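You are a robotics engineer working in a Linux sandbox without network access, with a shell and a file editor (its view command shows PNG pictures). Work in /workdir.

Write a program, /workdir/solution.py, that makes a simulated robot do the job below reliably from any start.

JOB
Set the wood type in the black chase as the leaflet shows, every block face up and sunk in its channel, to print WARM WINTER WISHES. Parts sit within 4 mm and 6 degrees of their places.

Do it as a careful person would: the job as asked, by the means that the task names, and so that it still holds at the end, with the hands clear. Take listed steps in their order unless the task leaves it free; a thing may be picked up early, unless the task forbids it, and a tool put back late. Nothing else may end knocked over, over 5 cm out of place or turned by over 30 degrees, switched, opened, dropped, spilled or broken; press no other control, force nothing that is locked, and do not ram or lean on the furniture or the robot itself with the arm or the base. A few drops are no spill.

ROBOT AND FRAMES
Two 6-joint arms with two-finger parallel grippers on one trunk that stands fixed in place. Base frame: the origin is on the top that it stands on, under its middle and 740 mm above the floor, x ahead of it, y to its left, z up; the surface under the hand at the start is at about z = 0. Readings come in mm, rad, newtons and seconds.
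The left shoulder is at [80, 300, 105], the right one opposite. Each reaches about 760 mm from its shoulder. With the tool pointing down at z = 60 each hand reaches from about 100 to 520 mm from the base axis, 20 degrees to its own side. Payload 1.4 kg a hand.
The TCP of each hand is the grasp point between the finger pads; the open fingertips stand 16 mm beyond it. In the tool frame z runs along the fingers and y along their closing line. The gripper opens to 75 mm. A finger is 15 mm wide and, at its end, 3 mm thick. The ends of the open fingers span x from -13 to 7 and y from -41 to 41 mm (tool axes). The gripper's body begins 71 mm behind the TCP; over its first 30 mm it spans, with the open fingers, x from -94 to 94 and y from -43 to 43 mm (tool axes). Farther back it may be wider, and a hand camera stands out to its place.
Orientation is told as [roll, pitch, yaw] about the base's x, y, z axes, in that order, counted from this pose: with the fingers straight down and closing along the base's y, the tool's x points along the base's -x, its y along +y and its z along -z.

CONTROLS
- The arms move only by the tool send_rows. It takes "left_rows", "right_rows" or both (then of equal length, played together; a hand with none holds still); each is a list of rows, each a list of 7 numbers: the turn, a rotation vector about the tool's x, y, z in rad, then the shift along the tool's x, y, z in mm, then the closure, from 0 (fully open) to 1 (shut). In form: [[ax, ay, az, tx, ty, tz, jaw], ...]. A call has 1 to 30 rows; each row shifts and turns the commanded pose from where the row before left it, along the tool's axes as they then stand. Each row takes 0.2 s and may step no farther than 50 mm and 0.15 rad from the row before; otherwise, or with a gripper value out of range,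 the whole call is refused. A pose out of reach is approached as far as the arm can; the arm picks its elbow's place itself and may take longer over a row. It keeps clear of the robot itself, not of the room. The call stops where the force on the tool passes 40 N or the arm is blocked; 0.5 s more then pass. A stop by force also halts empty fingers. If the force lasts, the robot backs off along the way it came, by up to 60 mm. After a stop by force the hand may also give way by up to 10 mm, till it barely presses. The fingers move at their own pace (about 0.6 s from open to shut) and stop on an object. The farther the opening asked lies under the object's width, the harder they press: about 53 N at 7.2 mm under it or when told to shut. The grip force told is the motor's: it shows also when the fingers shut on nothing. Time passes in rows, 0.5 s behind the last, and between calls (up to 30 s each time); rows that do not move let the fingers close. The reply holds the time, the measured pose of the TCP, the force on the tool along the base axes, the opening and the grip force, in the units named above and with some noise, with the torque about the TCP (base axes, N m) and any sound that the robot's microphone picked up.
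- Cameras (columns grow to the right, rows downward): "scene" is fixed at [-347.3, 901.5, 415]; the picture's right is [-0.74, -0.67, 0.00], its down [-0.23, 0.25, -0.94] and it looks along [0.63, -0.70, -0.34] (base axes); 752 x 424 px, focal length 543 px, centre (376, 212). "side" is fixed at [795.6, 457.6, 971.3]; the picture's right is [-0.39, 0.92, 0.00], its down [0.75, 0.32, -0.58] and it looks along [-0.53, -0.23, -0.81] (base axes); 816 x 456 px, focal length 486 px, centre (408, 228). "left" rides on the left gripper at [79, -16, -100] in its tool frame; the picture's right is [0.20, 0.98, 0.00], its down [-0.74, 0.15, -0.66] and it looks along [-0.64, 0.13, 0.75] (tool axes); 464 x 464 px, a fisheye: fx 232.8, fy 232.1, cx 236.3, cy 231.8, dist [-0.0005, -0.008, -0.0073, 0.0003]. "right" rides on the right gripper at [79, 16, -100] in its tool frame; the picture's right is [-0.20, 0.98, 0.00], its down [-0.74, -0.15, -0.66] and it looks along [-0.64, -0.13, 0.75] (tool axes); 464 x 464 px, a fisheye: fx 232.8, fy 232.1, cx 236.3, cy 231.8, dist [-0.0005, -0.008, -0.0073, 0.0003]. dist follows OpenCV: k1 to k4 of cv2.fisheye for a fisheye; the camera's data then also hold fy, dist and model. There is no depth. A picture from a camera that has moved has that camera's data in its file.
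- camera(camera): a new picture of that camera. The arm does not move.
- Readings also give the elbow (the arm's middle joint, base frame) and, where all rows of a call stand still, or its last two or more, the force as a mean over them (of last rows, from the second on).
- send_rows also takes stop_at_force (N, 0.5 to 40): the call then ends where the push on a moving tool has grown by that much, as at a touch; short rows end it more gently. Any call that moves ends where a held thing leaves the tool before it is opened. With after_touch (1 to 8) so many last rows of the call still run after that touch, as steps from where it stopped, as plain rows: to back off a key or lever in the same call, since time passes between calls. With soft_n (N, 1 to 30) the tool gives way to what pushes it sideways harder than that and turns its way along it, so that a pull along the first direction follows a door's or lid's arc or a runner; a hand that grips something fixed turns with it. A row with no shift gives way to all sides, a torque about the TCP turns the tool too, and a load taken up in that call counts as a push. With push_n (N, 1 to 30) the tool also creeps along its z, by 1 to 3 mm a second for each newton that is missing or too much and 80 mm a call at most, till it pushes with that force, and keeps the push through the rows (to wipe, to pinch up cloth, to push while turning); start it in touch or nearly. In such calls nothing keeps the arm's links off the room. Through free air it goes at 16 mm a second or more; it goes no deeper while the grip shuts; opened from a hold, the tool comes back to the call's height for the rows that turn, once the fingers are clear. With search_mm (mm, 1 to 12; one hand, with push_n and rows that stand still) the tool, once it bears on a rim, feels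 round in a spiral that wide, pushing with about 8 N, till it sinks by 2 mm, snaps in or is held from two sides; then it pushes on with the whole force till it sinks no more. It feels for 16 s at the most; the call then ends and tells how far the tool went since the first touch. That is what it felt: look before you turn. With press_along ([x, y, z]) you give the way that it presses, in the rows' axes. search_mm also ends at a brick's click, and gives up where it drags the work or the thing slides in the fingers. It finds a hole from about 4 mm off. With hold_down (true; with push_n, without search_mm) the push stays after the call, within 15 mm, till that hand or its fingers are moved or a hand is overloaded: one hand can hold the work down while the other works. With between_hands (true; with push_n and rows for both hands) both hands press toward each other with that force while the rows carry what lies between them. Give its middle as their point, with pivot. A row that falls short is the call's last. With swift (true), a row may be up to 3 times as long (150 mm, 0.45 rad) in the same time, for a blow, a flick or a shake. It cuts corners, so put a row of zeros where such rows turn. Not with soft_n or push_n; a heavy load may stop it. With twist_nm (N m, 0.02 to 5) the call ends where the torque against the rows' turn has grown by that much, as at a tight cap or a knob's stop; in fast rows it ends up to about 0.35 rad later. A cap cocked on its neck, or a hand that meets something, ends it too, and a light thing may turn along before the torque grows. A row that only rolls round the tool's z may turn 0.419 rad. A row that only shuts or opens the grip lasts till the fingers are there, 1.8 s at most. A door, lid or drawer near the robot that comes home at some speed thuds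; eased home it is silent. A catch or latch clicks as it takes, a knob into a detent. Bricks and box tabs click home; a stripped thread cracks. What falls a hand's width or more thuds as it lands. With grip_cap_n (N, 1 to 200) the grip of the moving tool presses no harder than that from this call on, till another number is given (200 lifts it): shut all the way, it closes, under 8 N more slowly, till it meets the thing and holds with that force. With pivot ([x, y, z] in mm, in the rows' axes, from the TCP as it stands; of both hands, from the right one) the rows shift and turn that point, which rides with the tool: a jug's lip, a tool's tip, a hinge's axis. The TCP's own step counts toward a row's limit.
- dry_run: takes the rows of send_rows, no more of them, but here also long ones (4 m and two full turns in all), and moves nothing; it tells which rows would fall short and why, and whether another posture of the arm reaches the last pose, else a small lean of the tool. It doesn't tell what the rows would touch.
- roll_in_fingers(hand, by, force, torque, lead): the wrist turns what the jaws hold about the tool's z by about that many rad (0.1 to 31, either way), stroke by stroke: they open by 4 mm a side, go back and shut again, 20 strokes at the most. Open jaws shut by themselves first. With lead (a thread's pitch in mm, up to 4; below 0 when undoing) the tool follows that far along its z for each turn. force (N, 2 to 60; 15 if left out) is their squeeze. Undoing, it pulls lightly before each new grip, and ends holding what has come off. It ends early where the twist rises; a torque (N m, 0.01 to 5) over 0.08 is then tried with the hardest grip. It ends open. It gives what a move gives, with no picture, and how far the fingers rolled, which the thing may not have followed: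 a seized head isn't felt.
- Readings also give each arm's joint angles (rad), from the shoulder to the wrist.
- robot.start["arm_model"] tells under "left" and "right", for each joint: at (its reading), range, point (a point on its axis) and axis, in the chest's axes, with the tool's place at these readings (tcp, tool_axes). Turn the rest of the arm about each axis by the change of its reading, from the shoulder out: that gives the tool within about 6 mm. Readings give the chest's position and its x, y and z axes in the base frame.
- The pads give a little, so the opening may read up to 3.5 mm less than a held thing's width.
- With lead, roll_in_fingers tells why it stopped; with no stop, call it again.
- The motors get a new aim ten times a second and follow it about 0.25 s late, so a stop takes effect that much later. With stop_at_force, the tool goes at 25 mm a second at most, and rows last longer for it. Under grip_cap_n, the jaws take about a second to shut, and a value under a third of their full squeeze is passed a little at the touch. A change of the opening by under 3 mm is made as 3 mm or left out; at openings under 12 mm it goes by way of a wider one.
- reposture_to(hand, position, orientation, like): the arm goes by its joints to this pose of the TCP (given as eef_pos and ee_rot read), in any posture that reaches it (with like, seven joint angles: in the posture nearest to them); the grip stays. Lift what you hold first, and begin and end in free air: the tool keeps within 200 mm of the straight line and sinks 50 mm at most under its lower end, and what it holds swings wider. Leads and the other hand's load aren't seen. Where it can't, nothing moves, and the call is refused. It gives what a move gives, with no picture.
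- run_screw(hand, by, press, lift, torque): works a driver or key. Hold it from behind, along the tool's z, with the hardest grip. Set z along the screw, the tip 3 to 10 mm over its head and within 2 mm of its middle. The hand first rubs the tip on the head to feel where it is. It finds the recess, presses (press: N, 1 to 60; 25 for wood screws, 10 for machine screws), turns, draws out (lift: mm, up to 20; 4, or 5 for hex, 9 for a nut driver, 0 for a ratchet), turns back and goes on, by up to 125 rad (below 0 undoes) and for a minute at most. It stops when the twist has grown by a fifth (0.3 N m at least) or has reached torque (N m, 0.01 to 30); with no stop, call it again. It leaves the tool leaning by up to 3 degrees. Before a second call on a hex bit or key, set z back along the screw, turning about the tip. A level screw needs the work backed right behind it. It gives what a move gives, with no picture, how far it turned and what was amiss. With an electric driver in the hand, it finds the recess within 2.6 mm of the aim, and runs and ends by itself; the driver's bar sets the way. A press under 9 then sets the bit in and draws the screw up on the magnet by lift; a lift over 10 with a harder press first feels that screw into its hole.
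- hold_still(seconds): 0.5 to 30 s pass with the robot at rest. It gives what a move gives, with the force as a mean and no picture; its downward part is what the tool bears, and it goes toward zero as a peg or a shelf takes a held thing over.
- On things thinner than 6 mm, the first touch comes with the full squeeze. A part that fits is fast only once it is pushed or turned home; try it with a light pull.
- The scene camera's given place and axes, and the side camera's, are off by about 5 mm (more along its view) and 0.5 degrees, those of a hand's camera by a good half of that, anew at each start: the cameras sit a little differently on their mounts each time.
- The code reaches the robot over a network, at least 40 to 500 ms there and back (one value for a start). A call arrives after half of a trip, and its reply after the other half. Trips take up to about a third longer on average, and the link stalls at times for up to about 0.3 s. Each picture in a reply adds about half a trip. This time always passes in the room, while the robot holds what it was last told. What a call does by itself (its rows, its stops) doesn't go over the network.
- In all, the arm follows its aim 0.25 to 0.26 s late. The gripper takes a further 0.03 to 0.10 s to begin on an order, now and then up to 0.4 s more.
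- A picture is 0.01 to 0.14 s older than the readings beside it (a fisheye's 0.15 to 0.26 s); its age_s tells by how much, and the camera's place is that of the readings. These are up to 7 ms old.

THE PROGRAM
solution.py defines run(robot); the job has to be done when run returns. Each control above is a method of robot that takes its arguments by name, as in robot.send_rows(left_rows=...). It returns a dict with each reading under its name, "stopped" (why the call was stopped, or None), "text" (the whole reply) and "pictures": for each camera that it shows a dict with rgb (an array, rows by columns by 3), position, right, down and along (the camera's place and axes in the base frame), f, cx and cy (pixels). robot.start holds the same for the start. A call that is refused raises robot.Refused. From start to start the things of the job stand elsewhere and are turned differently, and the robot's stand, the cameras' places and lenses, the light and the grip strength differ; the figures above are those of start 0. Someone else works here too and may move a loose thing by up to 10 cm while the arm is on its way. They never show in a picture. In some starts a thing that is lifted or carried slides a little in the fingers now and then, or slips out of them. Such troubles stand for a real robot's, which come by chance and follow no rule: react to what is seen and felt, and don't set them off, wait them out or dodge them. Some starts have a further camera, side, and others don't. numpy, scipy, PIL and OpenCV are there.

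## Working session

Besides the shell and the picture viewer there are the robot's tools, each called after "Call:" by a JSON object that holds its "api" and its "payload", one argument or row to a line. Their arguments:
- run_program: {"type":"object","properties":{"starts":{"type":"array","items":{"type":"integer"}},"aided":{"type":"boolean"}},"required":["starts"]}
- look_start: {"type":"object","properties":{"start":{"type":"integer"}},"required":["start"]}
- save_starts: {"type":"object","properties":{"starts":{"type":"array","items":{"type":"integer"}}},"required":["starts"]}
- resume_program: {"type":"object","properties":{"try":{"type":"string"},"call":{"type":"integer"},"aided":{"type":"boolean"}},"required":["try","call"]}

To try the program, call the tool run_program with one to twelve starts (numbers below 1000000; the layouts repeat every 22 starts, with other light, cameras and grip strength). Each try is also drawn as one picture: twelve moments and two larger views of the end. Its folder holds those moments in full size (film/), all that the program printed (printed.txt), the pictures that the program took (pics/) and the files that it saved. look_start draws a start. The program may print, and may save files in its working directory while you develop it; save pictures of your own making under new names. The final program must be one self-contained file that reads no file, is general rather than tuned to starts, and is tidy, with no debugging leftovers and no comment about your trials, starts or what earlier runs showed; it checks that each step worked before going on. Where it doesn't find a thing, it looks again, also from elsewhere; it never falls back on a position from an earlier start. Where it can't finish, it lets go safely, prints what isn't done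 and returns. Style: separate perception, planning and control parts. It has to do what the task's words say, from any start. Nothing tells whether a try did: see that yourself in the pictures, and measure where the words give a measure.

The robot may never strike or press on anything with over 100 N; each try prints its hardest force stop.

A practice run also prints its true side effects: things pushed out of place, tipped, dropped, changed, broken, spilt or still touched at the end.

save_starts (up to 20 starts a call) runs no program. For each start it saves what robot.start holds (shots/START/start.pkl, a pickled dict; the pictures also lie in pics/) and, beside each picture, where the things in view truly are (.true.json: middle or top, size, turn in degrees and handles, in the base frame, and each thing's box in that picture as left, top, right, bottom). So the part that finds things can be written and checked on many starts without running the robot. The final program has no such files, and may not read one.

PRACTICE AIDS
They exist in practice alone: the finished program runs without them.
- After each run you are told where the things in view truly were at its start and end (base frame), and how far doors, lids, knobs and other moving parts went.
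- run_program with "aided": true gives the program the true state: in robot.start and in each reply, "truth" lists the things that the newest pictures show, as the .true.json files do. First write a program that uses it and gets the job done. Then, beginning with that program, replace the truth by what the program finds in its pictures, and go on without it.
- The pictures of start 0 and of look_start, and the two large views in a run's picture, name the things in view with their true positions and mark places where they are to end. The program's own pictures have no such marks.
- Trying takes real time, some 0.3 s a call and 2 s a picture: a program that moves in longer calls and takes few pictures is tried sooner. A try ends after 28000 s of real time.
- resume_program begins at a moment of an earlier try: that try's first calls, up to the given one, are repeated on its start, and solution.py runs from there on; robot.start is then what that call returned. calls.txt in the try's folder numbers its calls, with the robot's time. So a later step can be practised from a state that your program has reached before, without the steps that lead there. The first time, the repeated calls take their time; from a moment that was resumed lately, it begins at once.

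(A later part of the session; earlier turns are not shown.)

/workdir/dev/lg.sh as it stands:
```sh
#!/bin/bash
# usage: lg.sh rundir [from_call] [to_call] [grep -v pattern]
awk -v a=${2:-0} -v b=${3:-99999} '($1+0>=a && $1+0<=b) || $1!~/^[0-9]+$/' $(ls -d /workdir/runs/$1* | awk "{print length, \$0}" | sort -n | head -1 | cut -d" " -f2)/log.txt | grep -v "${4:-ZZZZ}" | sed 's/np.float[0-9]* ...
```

```bash
cd /workdir/dev; for r in 75 41 77; do echo == $r; W=230 ./lg.sh 026_start$r 0 9999 | grep "SETBACK\|LOSE\|STOP\|DRY\|HUNT\|ANEW\|FALLEN"; done; for r in 34 54 57 60 70 71; do echo == $r; W=150 ./lg.sh 026_start$r 0 9999 | grep "SETBACK\|LOSE\|STOP\|DRY\|HUNT\|ANEW\|FALLEN"; done
```

```text
== 75
 333 501.5 DRY right hand would fall short: row 2, 3 (row 2: the arm would meet the robot's body; short by 5.0 mm and 0.0 rad; no clear posture reaches the last pose from here; it does with the tool turned by [-0.262, 0.052, 0.035
 333 501.5 SETBACK <run_path>.Blocked: the right arm would come too near the robot itself
 344 514.6 STOP None time_s: 514.6 left_eef_pos: [209.2, 267.6, 85.5] left_ee_rot: [0.002, 0.011, -1.003] left_force: [-0.5, 0.2, -0.8] left_ft_torque: [-0.01, 0.0, -0.02] left_gripper_width: 75.0 left_gripper_force: 0.1 left_join
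 344 514.6 SETBACK <run_path>.Setback: the right arm stopped short: out of reach
 720 1084.4 SETBACK <run_path>.Blocked: no free way leads there
 722 1088.7 SETBACK <run_path>.Blocked: no free way leads there
 724 1093.0 SETBACK <run_path>.Blocked: no free way leads there
 726 1096.9 SETBACK <run_path>.Blocked: no free way leads there
== 41
 69 136.4 SETBACK <run_path>.Setback: the block is not in the fingers
 75 145.4 LOSE = (519.3 323.0 13.5 | 0.0 0.0 -31.9)
 179 297.2 SETBACK <run_path>.Jammed: the block does not go in
== 77
 342 492.0 SETBACK <run_path>.Setback: the fingers did not get down beside the block
== 34
 165 296.0 LOSE A (232.2 -200.4 11.5 | 0.0 0.0 -132.9)
 165 296.0 HUNT [ 231. -202. 22.] missing A
 220 400.5 DRY right hand would fall short: row 4, 5, 6, 7, 8, 9, 10, 11, 12, 13, 14, 15, 16, 17 (row 4: the arm would meet the robot's body; short by
 451 747.9 LOSE R (603.5 299.4 11.5 | 0.0 0.0 87.1)
 451 747.9 HUNT [596. 289. 22.] missing R
 457 787.3 LOSE R (604.3 303.8 11.5 | 0.0 0.0 87.4)
 457 787.3 HUNT [596. 309. 22.] missing R
== 54
== 57
== 60
== 70
== 71
```

```bash
cd /workdir/dev; X="TEXT\|open\|calib\|^.\{0,12\}block \|chase"; W=180 ./lg.sh 026_start41 52 100 "$X" | grep -v "study" | head -32; echo; W=180 ./lg.sh 026_start41 135 200 "$X" | grep -v "study" | head -60
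```

```text
 52 103.3 mv r 10 [ 175. -485. 157.] err [-2.2 -0.2 0.4] [-5 -7 4 -1 -4 9] F [1.9, -0.9, 1.7] w 74.9 
 55 108.4 mv r 15 [ 516. -249. 167.] err [-0.6 2.2 0. ] [ 1 -7 10 -7 10 -10] F [-4.4, -1.5, -1.3] w 74.9 
 56 108.4 PLAN far border ('left', 'set', (3.6), '(518.9 324.7 11.5 | 0.0 0.0 -31.6)', '->', '(448.0 -29.1 15.2 | 0.0 0.0 -89.8)', 'grip', '(-27.6 0.0 16.6 | 180.0 18.9 180.0)')
 58 122.8 mv r 17 [ 216. -357. 85.] err [-0.5 0.6 -0.3] [ 5 -4 4 -2 -2 4] F [1.1, 0.4, 0.5] w 74.9 
 60 126.9 mv l 13 [579. 330. 100.] err [ 4.1 -1.3 0.1] [ -1 13 -21 0 -5 -5] F [-0.1, -0.4, 0.7] w 74.9 
 61 126.9 sight = ((0.081), (0.97), '(1.2 -1.3 2.0 | 1.2 0.2 -0.2)')
 63 130.2 mv l 6 [490. 340. 59.] err [-0.1 -0.9 -2. ] [-3 3 3 -4 3 -5] F [5.5, 0.5, 1.2] w 74.9 
 66 133.2 mv l 3 [490. 342. 47.] err [-0. 0.6 -1.5] [ 1 7 -5 4 2 -3] F [0.8, -1.0, 1.9] w 35.0 
 68 135.1 mv l 4 [495. 338. 30.] err [-0.7 0.8 -0.3] [ 3 5 -8 11 -2 -3] F [-1.2, 0.8, 1.4] w 35.0 
 69 136.4 SETBACK <run_path>.Setback: the block is not in the fingers
 70 139.1 mv l 9 [494. 337. 96.] err [-0.2 -0.7 -1.4] [-1 7 -6 7 0 0] F [-0.1, -0.1, -1.9] w 0.0 T
 71 140.0 anchor left [ 6. 22. 4. -4. -5. 6.]
 72 141.5 PLAN far border ('left', 'set', (4.4), '(519.3 323.0 13.5 | 0.0 0.0 -31.9)', '->', '(448.0 -29.1 15.2 | 0.0 0.0 -89.8)', 'grip', '(-2.6 0.0 16.6 | 180.0 18.9 180.0)')
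 74 145.4 mv l 6 [577. 329. 101.] err [ 1.3 -1.8 2. ] [-3 0 -7 2 -1 1] F [-4.4, 0.8, -0.9] w 74.6 
 75 145.4 sight = None
 75 145.4 LOSE = (519.3 323.0 13.5 | 0.0 0.0 -31.9)
 75 145.4 PLAN far border ('left', 'set', (4.6), '(569.5 339.4 11.5 | 0.0 0.0 -31.4)', '->', '(448.0 -29.1 15.2 | 0.0 0.0 -89.8)', 'grip', '(-2.6 0.0 16.6 | 180.0 18.9 180.0)')
 77 149.7 mv l 4 [575. 331. 95.] err [-0.4 -0.1 -4.2] [ 1 3 10 -7 -2 -3] F [1.6, 0.4, 2.3] w 74.6 
 78 149.7 sight = ((0.082), (1.0), '(-1.4 1.5 1.9 | 0.2 0.0 0.3)')
 80 152.6 mv l 5 [561. 345. 61.] err [-0.1 -1.1 0.9] [-3 -3 2 -1 3 0] F [-5.4, -0.9, -1.3] w 74.6 
 83 155.6 mv l 3 [561. 346. 48.] err [-0.4 -0.5 -0.2] [ 0 1 -2 4 -5 7] F [5.4, 0.8, 0.7] w 34.6 
 85 157.5 mv l 4 [565. 342. 29.] err [-1.4 -0.8 -0.8] [-1 -6 15 -7 0 -5] F [-2.6, 0.6, 0.1] w 34.6 
 88 160.9 mv l 6 [565. 341. 64.] err [-1.7 -0.9 -3.1] [-1 3 6 1 -1 -1] F [-9.9, 0.0, -3.3] w 16.1 
 90 166.0 mv l 18 [445. -26. 65.] err [-3.5 0.7 -1.9] [-2 2 3 10 -6 2] F [-0.6, 0.9, -0.2] w 16.1 
 91 166.0 sight = ((0.107), (0.92), '(0.7 0.1 0.3 | -0.1 -0.0 -0.1)')
 91 166.0 sight = ((0.103), (0.92), '(0.4 -0.5 0.6 | -3.4 0.0 -0.1)')
 91 166.0 held = True (0.5 0.1 0.4 | -0.1 -0.0 -0.1) nominal (0.7 0.1 1.1 | -0.1 -0.0 -0.1)
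 93 168.9 mv l 3 [444. -22. 61.] err [-0.5 -0.9 -2.9] [-2 7 -2 1 -1 4] F [4.4, -4.0, 0.3] w 16.1 
 95 170.9 mv l 1 [444. -19. 60.] err [-0.8 1.6 -4.6] [ 1 5 7 -2 0 -4] F [3.9, -4.8, 0.9] w 16.1 T
 97 172.9 mv l 1 [444. -21. 62.] err [-1.7 0.7 -3.9] [-2 6 2 5 1 6] F [-0.6, 0.9, -2.5] w 16.1 T
 98 174.4 mv l 3 [445. -18. 50.] err [ 0. 2.4 -0.9] [ 3 -3 9 -3 3 -5] F [1.0, 0.3, 2.0] w 16.1 T
 99 179.3 mv l 20 [448. -26. 35.] err [ 0.3 5.6 -0.3] [ 4 -3 5 11 14 6] F [-5.8, 4.9, 0.2] w 16.1 T

 136 238.1 mv r 5 [ 222. -223. 55.] err [-2.4 -0.1 -1.4] [4 2 5 2 3 5] F [-1.5, -2.9, -0.9] w 74.9 
 137 238.1 sight = ((0.085), (1.0), '(-16.4 0.9 1.3 | 3.4 0.5 -0.2)')
 137 238.1 PLAN near border ('right', 'set', (0.0), '(223.0 -240.3 12.0 | 0.0 0.0 89.5)', '->', '(243.8 -28.9 15.2 | 0.0 0.0 90.3)', 'grip', '(1.0 0.0 15.0 | 180.0 0.0 180.0)')
 139 241.3 mv r 4 [ 223. -239. 56.] err [0.2 0.6 0.1] [ 5 -1 1 -2 -3 1] F [2.2, 2.8, -0.5] w 74.9 
 140 241.3 sight = ((0.085), (1.0), '(-2.2 -0.3 -0.1 | 3.7 0.7 -0.2)')
 143 245.2 mv r 3 [ 221. -241. 46.] err [-1.9 0.8 0.4] [ 5 3 -4 9 5 2] F [-0.3, 0.7, 1.7] w 34.8 
 145 247.1 mv r 4 [ 222. -242. 26.] err [-0.8 -0.2 -0.6] [ 3 7 -1 4 -1 -4] F [0.4, -0.6, 1.8] w 34.8 
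 148 250.5 mv r 6 [ 222. -242. 65.] err [ 0.2 -0.6 -0.2] [-4 -1 2 -1 2 -2] F [-0.1, 0.2, -3.8] w 16.1 
 150 253.6 mv r 9 [242. -27. 65.] err [-1.4 1.6 0.2] [ 2 5 -8 6 7 5] F [-1.7, -4.7, -1.2] w 16.1 
 151 253.6 sight = ((0.087), (0.75), '(34.9 -0.2 -0.3 | 0.0 0.6 -0.1)')
 151 253.6 sight = ((0.087), (0.75), '(34.5 0.4 0.1 | 3.4 0.9 -0.1)')
 151 253.6 held = True (33.4 -0.0 1.1 | 0.0 0.6 -0.1) nominal (33.7 -0.0 2.9 | 0.0 0.6 -0.1)
 153 256.4 mv r 3 [239. -56. 56.] err [-1.4 0.1 -2.8] [1 8 1 0 6 2] F [0.9, 1.8, 0.0] w 16.1 
 155 258.4 mv r 1 [239. -56. 56.] err [-1.1 -0.1 -3.1] [ 2 11 0 0 2 0] F [0.5, 1.3, -0.7] w 16.1 T
 156 259.9 mv r 3 [241. -57. 46.] err [ 1. -0.6 0.8] [-1 -2 0 1 -3 -7] F [-0.6, 0.9, 3.3] w 16.1 T
 157 264.8 mv r 20 [243. -66. 39.] err [1.1 1.3 5.6] [ 4 -11 -10 10 -9 3] F [-2.3, -2.1, 3.6] w 15.8 T
 159 267.4 mv r 4 [243. -66. 62.] err [ 0.2 0.1 -1.9] [-2 4 3 -4 3 -5] F [0.0, 0.2, -2.4] w 15.8 T
 161 269.5 mv r 4 [241. -62. 63.] err [-0.3 0.9 -0.7] [ 1 -3 6 -9 3 2] F [-1.7, -4.0, -1.6] w 15.8 
 162 269.5 sight = ((0.079), (0.82), '(-15.4 -0.3 -2.1 | 0.0 2.0 0.3)')
 162 269.5 sight = ((0.078), (0.82), '(-15.7 0.3 -1.8 | 3.2 2.3 0.2)')
 162 269.5 held = True (-14.1 -0.5 -3.6 | 0.0 2.0 0.3) nominal (19.6 -0.5 -0.6 | 0.1 2.6 0.2)
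 164 272.2 mv r 3 [243. -43. 60.] err [-0.9 0.8 -1.5] [ 4 -5 12 -14 0 5] F [-0.2, 0.8, 0.3] w 15.8 
 165 273.7 mv r 3 [242. -43. 48.] err [-1.7 0.2 -0.3] [ 5 -6 8 -6 -1 6] F [-1.3, 0.4, 1.7] w 15.8 T
 166 278.6 mv r 20 [242. -54. 39.] err [ 0.5 -0.1 6.2] [ 0 -9 -14 19 -5 4] F [2.9, 2.4, 4.0] w 15.8 T
 168 281.2 mv r 4 [242. -54. 64.] err [ 0.5 0.7 -1.9] [ 1 6 0 -4 -1 0] F [0.6, 0.6, -1.9] w 15.8 T
 170 283.3 mv r 4 [241. -49. 65.] err [-0.6 0.6 -1.6] [ 2 4 1 -3 1 4] F [-1.2, -3.7, -1.3] w 15.8 
 171 283.3 sight = ((0.078), (0.82), '(-1.4 0.2 1.1 | 0.0 1.1 -0.1)')
 171 283.3 sight = ((0.077), (0.82), '(-1.6 0.8 1.4 | 3.1 1.3 -0.1)')
 171 283.3 held = True (-0.8 0.1 0.5 | 0.0 1.1 -0.1) nominal (18.8 -0.4 -0.1 | 0.1 3.7 0.0)
 173 286.1 mv r 3 [238. -42. 58.] err [-1.4 0.1 -3. ] [ 3 9 1 -1 2 4] F [0.4, -0.9, 0.1] w 15.8 
 175 288.0 mv r 1 [240. -41. 60.] err [ 0.5 0.8 -1.4] [ 0 7 -2 -2 -1 0] F [-0.2, 1.2, -2.0] w 15.8 T
 176 289.5 mv r 3 [238. -42. 47.] err [-0.7 -0.2 -0.6] [ 2 4 -3 4 -1 5] F [0.6, -0.2, 1.1] w 15.8 T
 177 294.4 mv r 20 [242. -53. 38.] err [0.8 0.3 4.9] [ 6 -6 -11 14 -17 9] F [-3.2, -2.4, 2.2] w 15.8 T
 179 297.2 mv r 5 [242. -51. 64.] err [ 0.2 1.4 -1.9] [-4 12 -8 4 13 -8] F [-1.0, -0.1, -3.4] w 15.8 T
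 179 297.2 SETBACK <run_path>.Jammed: the block does not go in
 180 298.6 mv r 2 [242. -50. 67.] err [-0.4 1. 1.3] [ 0 -8 4 -6 7 -3] F [-1.0, -1.1, -2.5] w 15.8 T
 181 299.5 anchor right [ 4. 13. 15. -14. -7. 5.]
 183 302.7 mv r 8 [120. 32. 63.] err [ 0.4 0.4 -2. ] [ 0 5 1 -4 -2 -1] F [0.4, -4.8, -2.1] w 15.8 
 184 302.7 sight = ((0.087), (0.87), '(-17.8 0.0 0.9 | 0.0 1.6 0.1)')
 184 302.7 sight = ((0.081), (0.87), '(-17.9 0.5 1.0 | 2.8 1.7 0.1)')
 184 302.7 held = True (-16.5 -0.2 -0.7 | 0.0 1.6 0.1) nominal (2.3 -0.6 0.3 | 0.1 5.3 0.1)
 186 306.3 mv r 6 [126. 44. 27.] err [-0.7 -1. -1.6] [ 2 5 0 3 -1 -1] F [-1.3, -0.9, 0.9] w 15.8 
 187 307.6 mv r 2 [127. 45. 26.] err [-0.3 -0.7 1. ] [ 1 0 -4 9 -1 -3] F [-0.2, 1.2, 3.4] w 15.8 T
 189 310.6 mv r 5 [128. 44. 54.] err [ 1.6 -0. -2.3] [-4 6 0 -3 1 -3] F [0.4, 0.6, -2.2] w 28.8 T
 190 312.1 PLAN near border ('left', 'set', (0.2), '(128.7 46.5 11.5 | 0.0 0.0 60.2)', '->', '(241.5 -29.6 15.2 | 0.0 0.0 90.3)', 'grip', '(-1.0 0.0 15.0 | 180.0 0.0 0.0)')
 192 316.8 mv r 15 [ 219. -357. 86.] err [2.2 0.7 0.2] [ 5 6 -5 -3 1 2] F [3.3, 0.9, 1.0] w 74.9 
 194 321.5 mv l 17 [129. 47. 55.] err [ 0.6 1. -1.4] [ 3 9 -4 7 -2 6] F [0.2, 2.9, -0.9] w 74.9 
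 195 321.5 sight = ((0.094), (1.0), '(-0.5 2.9 0.8 | 0.7 -0.2 -0.2)')
 198 325.1 mv l 3 [126. 47. 46.] err [0.2 0.7 0.2] [ 1 0 0 2 1 -3] F [2.3, -2.9, 0.5] w 35.0 
 200 327.1 mv l 4 [125. 47. 27.] err [-0.4 0.7 -0.6] [-3 -1 4 -2 3 -3] F [-0.4, -0.8, 1.8] w 35.0 
```

```bash
cd /workdir/dev; X="TEXT\|open\|calib\|^.\{0,12\}block \|chase"; W=200 ./lg.sh 026_start75 708 735 "$X" | grep -v "study" | head -32; echo; W=150 ./lg.sh 026_start34 160 172 "$X" | head -20;  echo; W=150 ./lg.sh 026_start34 446 470 "$X" | head -40
```

```text
 708 1068.9 mv r 27 [ 279. -195. 65.] err [-0.2 -0.3 -0.7] [-2 -4 7 -6 2 -2] F [3.6, 1.6, 0.5] w 32.9 
 709 1068.9 sight S ((0.168), (0.97), '(1.3 -0.1 1.6 | 0.0 0.7 0.2)')
 709 1068.9 sight S ((0.164), (0.97), '(-0.4 0.2 0.3 | 0.5 4.8 0.9)')
 709 1068.9 sight S ((0.164), (0.97), '(-0.1 0.0 0.1 | 0.1 0.8 0.3)')
 709 1068.9 sight S ((0.163), (0.97), '(0.1 0.1 0.3 | 0.0 -1.1 0.2)')
 709 1068.9 held S True (0.7 0.0 0.7 | 0.0 0.7 0.2) nominal (1.0 0.0 1.2 | 0.0 0.7 0.2)
 711 1071.7 mv r 3 [ 279. -184. 55.] err [-0.3 -2.7 -3.2] [-5 8 7 -3 -4 -5] F [-2.6, -0.5, -0.5] w 32.9 
 713 1073.6 mv r 1 [ 279. -182. 59.] err [ 0.1 -1.4 -1.3] [-2 8 -2 4 -4 -6] F [-0.6, -0.4, -2.1] w 32.9 T
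 714 1075.0 mv r 3 [ 279. -182. 45.] err [-0.3 -0.1 -0.2] [ 1 -2 3 -2 -1 -3] F [0.5, -0.3, 1.9] w 32.9 T
 715 1078.5 mv r 13 [ 280. -183. 34.] err [ 0.3 -1.6 0.5] [-5 -5 4 0 -1 -7] F [4.9, 1.5, 0.8] w 32.9 T
 716 1080.3 mv r 5 [ 279. -195. 33.] err [ 0.2 0.3 -0.2] [-2 -7 7 -8 4 -3] F [-2.9, -2.8, 0.1] w 32.9 T
 718 1083.2 mv r 5 [ 279. -196. 55.] err [-0.3 -0.8 -1. ] [ 2 2 3 -1 -6 0] F [0.7, -0.7, -2.1] w 45.9 T
 720 1084.4 sight S ((0.113), (0.97), '(0.3 0.1 0.2 | 0.0 0.1 0.0)')
 720 1084.4 sight S ((0.119), (0.97), '(-0.8 0.2 -0.6 | 0.5 5.6 0.5)')
 720 1084.4 SET S of WISHES (0.0 0.0 0.0 | 0.0 0.0 0.0)
 720 1084.4 PLAN H of WISHES ('right', 'set', (3.6), '(35.0 91.2 11.5 | 0.0 0.0 -149.9)', '->', '(279.7 -167.0 15.2 | 0.0 0.0 -90.7)', 'grip', '(-1.0 0.0 15.0 | 180.0 0.0 0.0)')
 720 1084.4 SETBACK <run_path>.Blocked: no free way leads there
 721 1087.8 mv r 6 [ 280. -198. 96.] err [-0.1 -2.1 -0.2] [-6 -3 4 1 0 -6] F [-0.3, 1.1, -1.7] w 74.7 T
 722 1088.7 anchor right [ 0. 9. 13. -10. 8. -3.]
 722 1088.7 PLAN H of WISHES ('right', 'regrip', (4.9), '(35.0 91.2 11.5 | 0.0 0.0 -149.9)', '->', '(350.1 -363.7 11.5 | 0.0 0.0 120.0)', 'grip', '(0.0 0.7 15.9 | 180.0 8.6 90.0)')
 722 1088.7 SETBACK <run_path>.Blocked: no free way leads there
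 723 1092.2 mv r 2 [ 280. -196. 97.] err [0.2 0.1 0.3] [-1 0 -1 0 2 -1] F [-0.2, 0.4, -2.5] w 74.7 T
 724 1093.0 anchor right [ -1. 9. 11. -10. 10. -4.]
 724 1093.0 PLAN H of WISHES ('right', 'set', (4.9), '(35.0 91.2 11.5 | 0.0 0.0 -149.9)', '->', '(279.7 -167.0 15.2 | 0.0 0.0 -90.7)', 'grip', '(0.7 0.0 15.9 | 180.0 8.6 0.0)')
 724 1093.0 SETBACK <run_path>.Blocked: no free way leads there
 725 1096.0 mv r 2 [ 281. -196. 97.] err [ 0.4 -0. -0. ] [ 0 0 0 -2 -1 0] F [0.6, 0.0, -2.5] w 74.7 T
 726 1096.9 anchor right [ -2. 9. 10. -11. 9. -5.]
 726 1096.9 PLAN H of WISHES ('right', 'set', (6.6), '(35.0 91.2 11.5 | 0.0 0.0 -149.9)', '->', '(279.7 -167.0 15.2 | 0.0 0.0 -90.7)', 'grip', '(-1.0 0.0 15.0 | 180.0 0.0 0.0)')
 726 1096.9 SETBACK <run_path>.Blocked: no free way leads there
 727 1099.8 mv r 2 [ 281. -196. 98.] err [0.1 0.1 0.2] [ 0 0 -1 1 0 0] F [-0.1, 0.5, -2.3] w 74.7 T
 728 1100.7 anchor right [ -1. 9. 10. -11. 8. -4.]
 728 1100.7 PLAN H of WISHES ('right', 'regrip', (6.8), '(35.0 91.2 11.5 | 0.0 0.0 -149.9)', '->', '(350.1 -363.7 11.5 | 0.0 0.0 105.0)', 'grip', '(0.0 2.6 16.6 | 180.0 18.9 90.0)')

 160 287.9 sight W ((0.098), (0.97), '(1.5 0.7 0.5 | -0.1 -0.3 -0.0)')
 160 287.9 sight W ((0.092), (0.97), '(2.4 0.5 -0.2 | -1.2 -1.8 -0.3)')
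 160 287.9 SET W of *WARM* (-1.8 0.0 0.0 | 0.0 0.0 -0.0)
 160 287.9 PLAN A of *WARM* ('right', 'set', (2.0), '(232.2 -200.4 11.5 | 0.0 0.0 -132.9)', '->', '(389.8 13.2 15.2 | 0.0 0.0 -89.0)', 'grip', '(0.7 0
 162 293.2 mv l 16 [196. 356. 88.] err [-1.2 0.1 0.5] [-1 -5 2 3 4 -5] F [2.3, -0.5, 1.5] w 75.0 
 164 296.0 mv r 7 [ 232. -200. 55.] err [-0.1 1.1 -2.1] [ 1 12 -1 -4 5 -2] F [-0.9, -2.1, 0.2] w 75.0 
 165 296.0 sight A None
 165 296.0 LOSE A (232.2 -200.4 11.5 | 0.0 0.0 -132.9)
 165 296.0 study SMNTI*=SE=W*EHIRWWRA? missing A doubt 531
 165 296.0 SEARCH AGAIN
 165 296.0 HUNT [ 231. -202. 22.] missing A
 167 299.9 mv r 6 [ 263. -153. 96.] err [-0.5 -0.1 -0.6] [ 1 -2 3 -2 0 -2] F [1.1, -1.3, -1.6] w 75.0 
 168 299.9 study SMNTI*=SE=W*EHIRWWRA missing doubt 498
 168 299.9 PLAN A of *WARM* ('right', 'set', (1.5), '(220.2 -144.8 11.5 | 0.0 0.0 -131.6)', '->', '(389.8 13.2 15.2 | 0.0 0.0 -89.0)', 'grip', '(0.7 0
 170 329.0 mv r 6 [ 221. -145. 56.] err [ 1. 0.5 -1. ] [-2 8 -3 -3 2 -1] F [-1.5, -2.5, -1.7] w 75.0 
 171 329.0 sight A ((0.12), (1.0), '(1.0 -0.1 0.6 | 0.5 2.2 0.6)')
 171 329.0 sight A ((0.119), (1.0), '(-0.2 0.0 -0.2 | 0.0 0.6 0.2)')

 446 738.5 mv l 5 [333. 69. 54.] err [ 0.7 -0.2 -1.8] [ 0 2 4 -7 1 0] F [-0.7, -0.3, -2.4] w 45.9 T
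 448 739.9 sight E ((0.115), (0.96), '(1.1 -0.1 -0.5 | -0.0 -0.1 1.3)')
 448 739.9 sight E ((0.113), (0.96), '(2.7 0.0 -2.0 | -0.0 -4.5 0.9)')
 448 739.9 SET E of WINTER (-0.2 0.0 0.0 | 0.0 0.0 -0.0)
 448 739.9 PLAN R of WINTER ('left', 'regrip', (11.2), '(603.5 299.4 11.5 | 0.0 0.0 87.1)', '->', '(339.0 201.0 11.5 | 0.0 0.0 -15.0)', 'grip', '(2.3 
 450 747.9 mv l 27 [602. 303. 65.] err [1.5 0.9 2.1] [ -1 -16 22 -21 9 -2] F [-8.0, -0.5, -1.2] w 75.0 
 451 747.9 sight R None
 451 747.9 sight I None
 451 747.9 LOSE R (603.5 299.4 11.5 | 0.0 0.0 87.1)
 451 747.9 study SMNTI*=SE=W*EHIRWWA missing R doubt 456
 451 747.9 SEARCH AGAIN
 451 747.9 HUNT [596. 289. 22.] missing R
 453 752.9 mv l 11 [551. 369. 113.] err [-1.7 0.1 -0.3] [ 2 -2 2 6 -4 0] F [6.2, 1.7, 1.5] w 75.0 
 454 752.9 study SMNTI*=SE=W*EHIRWWAR missing doubt 410
 454 752.9 PLAN R of WINTER ('left', 'regrip', (11.5), '(604.3 303.8 11.5 | 0.0 0.0 87.4)', '->', '(339.0 201.0 11.5 | 0.0 0.0 0.0)', 'grip', '(0.8 3.
 456 787.3 mv l 11 [601. 305. 65.] err [0.4 0.1 1.1] [ 0 1 -7 4 1 -2] F [-7.7, -0.6, -1.8] w 75.0 
 457 787.3 sight R None
 457 787.3 LOSE R (604.3 303.8 11.5 | 0.0 0.0 87.4)
 457 787.3 study SMNTI*=SE=W*EHIRWWA missing R doubt 472
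 457 787.3 SEARCH AGAIN
 457 787.3 HUNT [596. 309. 22.] missing R
 459 791.3 mv l 6 [576. 375. 104.] err [-0.8 0.6 -0.3] [ 1 -3 6 -2 2 -3] F [11.1, 2.0, 2.1] w 75.0 
 460 791.3 study SMNTI*=SE=W*EHIRWWAR missing doubt 423
 460 791.3 PLAN R of WINTER ('left', 'regrip', (11.3), '(603.7 303.9 11.5 | 0.0 0.0 87.5)', '->', '(339.0 201.0 11.5 | 0.0 0.0 0.0)', 'grip', '(2.3 2.
 462 824.4 mv l 7 [602. 306. 65.] err [ 0.6 -0.2 1.5] [-1 -5 3 -5 3 0] F [-1.3, 0.5, 0.1] w 75.0 
 463 824.4 sight R ((0.218), (1.0), '(-4.4 -0.6 3.6 | -0.7 -0.2 -0.5)')
 463 824.4 sight R ((0.219), (1.0), '(-0.2 0.1 0.2 | -0.2 0.3 -0.1)')
 466 828.6 mv l 3 [592. 307. 58.] err [-1. 1.4 0.1] [ 3 0 0 4 -1 1] F [8.6, 1.0, 1.4] w 63.8 
 468 830.8 mv l 5 [598. 301. 30.] err [-3.6 -0.9 -2.6] [-1 2 5 10 -1 2] F [-6.2, 0.6, -0.9] w 63.8 
 470 833.0 mv l 1 [605. 302. 39.] err [ 1.9 -0.4 6.2] [ -1 -2 -18 9 1 -1] F [-2.5, -0.4, -0.6] w 63.8 T
```

```bash
cd /workdir; cat src/f_calib.py; sed -n 75,147p src/c_geometry.py | grep -n "def \|class " ; grep -n "sightings" src/*.py | cut -c1-170
```

```text
# ---- What the readings mean: each arm's errors, found from the things that its camera sees ----

class ArmModel:
    """Where a hand and its camera truly are for given joint readings."""

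    BASE, OFFSETS, MOUNT = slice(0, 6), slice(6, 12), slice(12, 18)
    LEEWAY = np.r_[(6.0,) * 3, (0.015,) * 3, (0.015,) * 3, (0.055,) * 3, (2.0, 2.0, 4.0), (0.005,) * 3]

    def __init__(self, side, picture, tool):
        self.side = side
        self.chain = Chain(1 if side == "left" else -1)
        self.lens = Lens(picture)
        self.told_mount = inv(tool) @ told_pose(picture)
        self.fingers = None  # their sighting
        self.set_errors(np.zeros(len(self.LEEWAY)))

    def set_errors(self, errors):
        self.errors = errors
        self.base = shift(*self.chain.root) @ to_pose(errors[self.BASE]) @ shift(*-self.chain.root)
        self.offsets = errors[self.OFFSETS]
        self.mount = self.told_mount @ to_pose(errors[self.MOUNT])

    def tool(self, joints):
        return self.base @ self.chain.tool(joints + self.offsets)

    def camera(self, joints):
        return self.tool(joints) @ self.mount

    def joints(self, tool, nearest=False):
        return self.chain.joints(inv(self.base) @ tool, nearest) - self.offsets

    def slack(self, joints):
        """How far each joint is from its limits, which its error brings nearer: the wrist's most with the arm stretched."""
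        bend, errors = joints[..., 2] - Chain.BEND, self.offsets * np.ones_like(joints)
        errors[..., 3] *= 0.45 * (1 + 1 / np.maximum(bend, 0.1))
        slack = np.minimum(joints - Chain.LOW + np.minimum(errors + Chain.TO_STOP, 0),
                           Chain.HIGH - joints - np.maximum(errors - Chain.TO_STOP, 0))
        slack[..., 2] = np.minimum(slack[..., 2], bend - 0.17)
        return np.nan_to_num(slack, nan=-1)

    def twists(self, joints):
        return adjoint(self.base) @ self.chain.twists(joints + self.offsets)

    def error_twists(self, joints):
        """Per error (columns), the step of the base frame that it gives the camera."""
        return np.hstack([adjoint(self.base @ shift(*self.chain.root)), self.twists(joints),
                          adjoint(self.camera(joints))])

    def view(self, picture, opening):
        joints = self.chain.joints(told_pose(picture) @ inv(self.told_mount))
        return View(self.side, self.lens, np.float32(picture["rgb"]) / 255, self.clear_of_hand(opening), joints,
                    self.camera(joints))

    def clear_of_hand(self, opening, for_held=False):
        """1 for the pixels in which neither the hand nor the lens's rim hides the room, or a thing between the fingers."""
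        rays = self.lens.rays @ self.mount[:3, :3].T
        hidden = np.uint8((self.lens.rays[..., Z] < 0.495) | (-rays[..., X] > 1.55 * rays[..., Z]))
        for finger in finger_points(FINGER_BACK + FINGER_HEEL + FINGER_REST, opening):
            if not for_held or self.mount[1, 3] * np.sign(finger[:, Y].mean()) > opening / 2 + 2:
                outline = self.lens.project(carry(inv(self.mount), finger))
                cv2.fillConvexPoly(hidden, cv2.convexHull(np.int32(outline.round())), 1)
        rim = 5 if self.fingers else 15
        return np.float32(1 - cv2.dilate(hidden, cv2.getStructuringElement(cv2.MORPH_ELLIPSE, (rim, rim))))


def told_pose(picture):
    pose = shift(*picture["position"])
    pose[:3, :3] = Rotation.from_matrix(np.transpose([picture[axis] for axis in ("right", "down", "along")])).as_matrix()
    return pose


def calibrate(models, landmarks):
    """Adjust the arms' errors and the places of things that lie flat till they agree with all sightings."""
    count = len(ArmModel.LEEWAY)
    span = {side: slice(i * count, (i + 1) * count) for i, side in enumerate(models)}
    first = count * len(models)
    prior = np.r_[np.tile(ArmModel.LEEWAY, len(models)), np.tile((1e3, 1e3, 10), len(landmarks))] ** -2.0
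    for tolerance in (1e4, 300, 30, 15, 15):
        errors = np.concatenate([model.errors for model in models.values()] + [np.zeros(3 * len(landmarks))])
        information, pull = np.diag(prior), prior * errors
        equations = []
        for side, model in models.items():
            if model.fingers:
                jacobian = np.zeros((6, len(prior)))
                jacobian[:, span[side]][:, model.MOUNT] = -adjoint(model.mount)
                equations.append((jacobian, to_step(inv(model.mount @ model.fingers.relative)), model.fingers.covariance))
        for i, landmark in enumerate(landmarks):
            inward = adjoint(inv(landmark.pose))
            for sighting in landmark.sightings:
                model, joints = models[sighting.view.side], sighting.view.joints
                twists = inward @ model.error_twists(joints)
                jacobian = np.zeros((6, len(prior)))
                jacobian[:, span[model.side]] = -twists
                jacobian[:, first + 3 * i:first + 3 * i + 3] = np.eye(6)[:, [0, 1, 5]]
                play = twists[:, model.OFFSETS] * 0.002
                noise = 5 * sighting.covariance + play @ play.T + np.diag([0.05] * 3 + [0] * 3)
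                equations.append((jacobian, to_step(inv(model.camera(joints) @ sighting.relative) @ landmark.pose), noise))
        for jacobian, error, noise in equations:
            weight = inv(noise)
            weight /= 1 + error @ weight @ error / tolerance
            information += jacobian.T @ weight @ jacobian
            pull += jacobian.T @ weight @ error
        step = -np.linalg.solve(information, pull)
        for side, model in models.items():
            model.set_errors(model.errors + step[span[side]])
        for landmark, (x, y, angle) in zip(landmarks, step[first:].reshape(-1, 3)):
            landmark.pose = landmark.pose @ shift(x, y) @ turn(Z, angle)

5:def box_skin(half):
17:def spaced(corners, spacing, closed=False):
25:class Chain:
36:    def __init__(self, side):
43:    def frames(self, joints):
50:    def tool(self, joints):
53:    def twists(self, joints):
58:    def joints(self, tool, nearest=False):
src/f_calib.py:74:    """Adjust the arms' errors and the places of things that lie flat till they agree with all sightings."""
src/f_calib.py:90:            for sighting in landmark.sightings:
src/h_bench.py:13:    """The chase or a block, with the sightings of it since it last moved."""
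src/h_bench.py:17:    sightings: list = field(default_factory=list)
src/h_bench.py:92:        self.chase = Thing(levelled(sighting.pose, CHASE_TOP), sightings=[sighting])
src/h_bench.py:235:                block.sightings = []
src/h_bench.py:237:            block.sightings.append(found)
src/h_bench.py:242:            if block.misses > np.clip(len(block.sightings), 1, 2) or sample(np.float32(plan.bare), plan.cells(outline)).sum() > 1.5:
src/k_job.py:53:        calibrate(self.models, [bench.chase] + [block for block in bench.blocks if block.sure and block.sightings])
src/k_job.py:70:                if len(bench.chase.sightings) == 1 and bench.chase.sightings[0].share < min(0.6, found.share):
src/k_job.py:71:                    bench.chase.pose, bench.chase.sightings = levelled(found.pose, CHASE_TOP), []
src/k_job.py:72:                bench.chase.sightings.append(found)
src/k_job.py:347:        transfer.block.sightings = []
```

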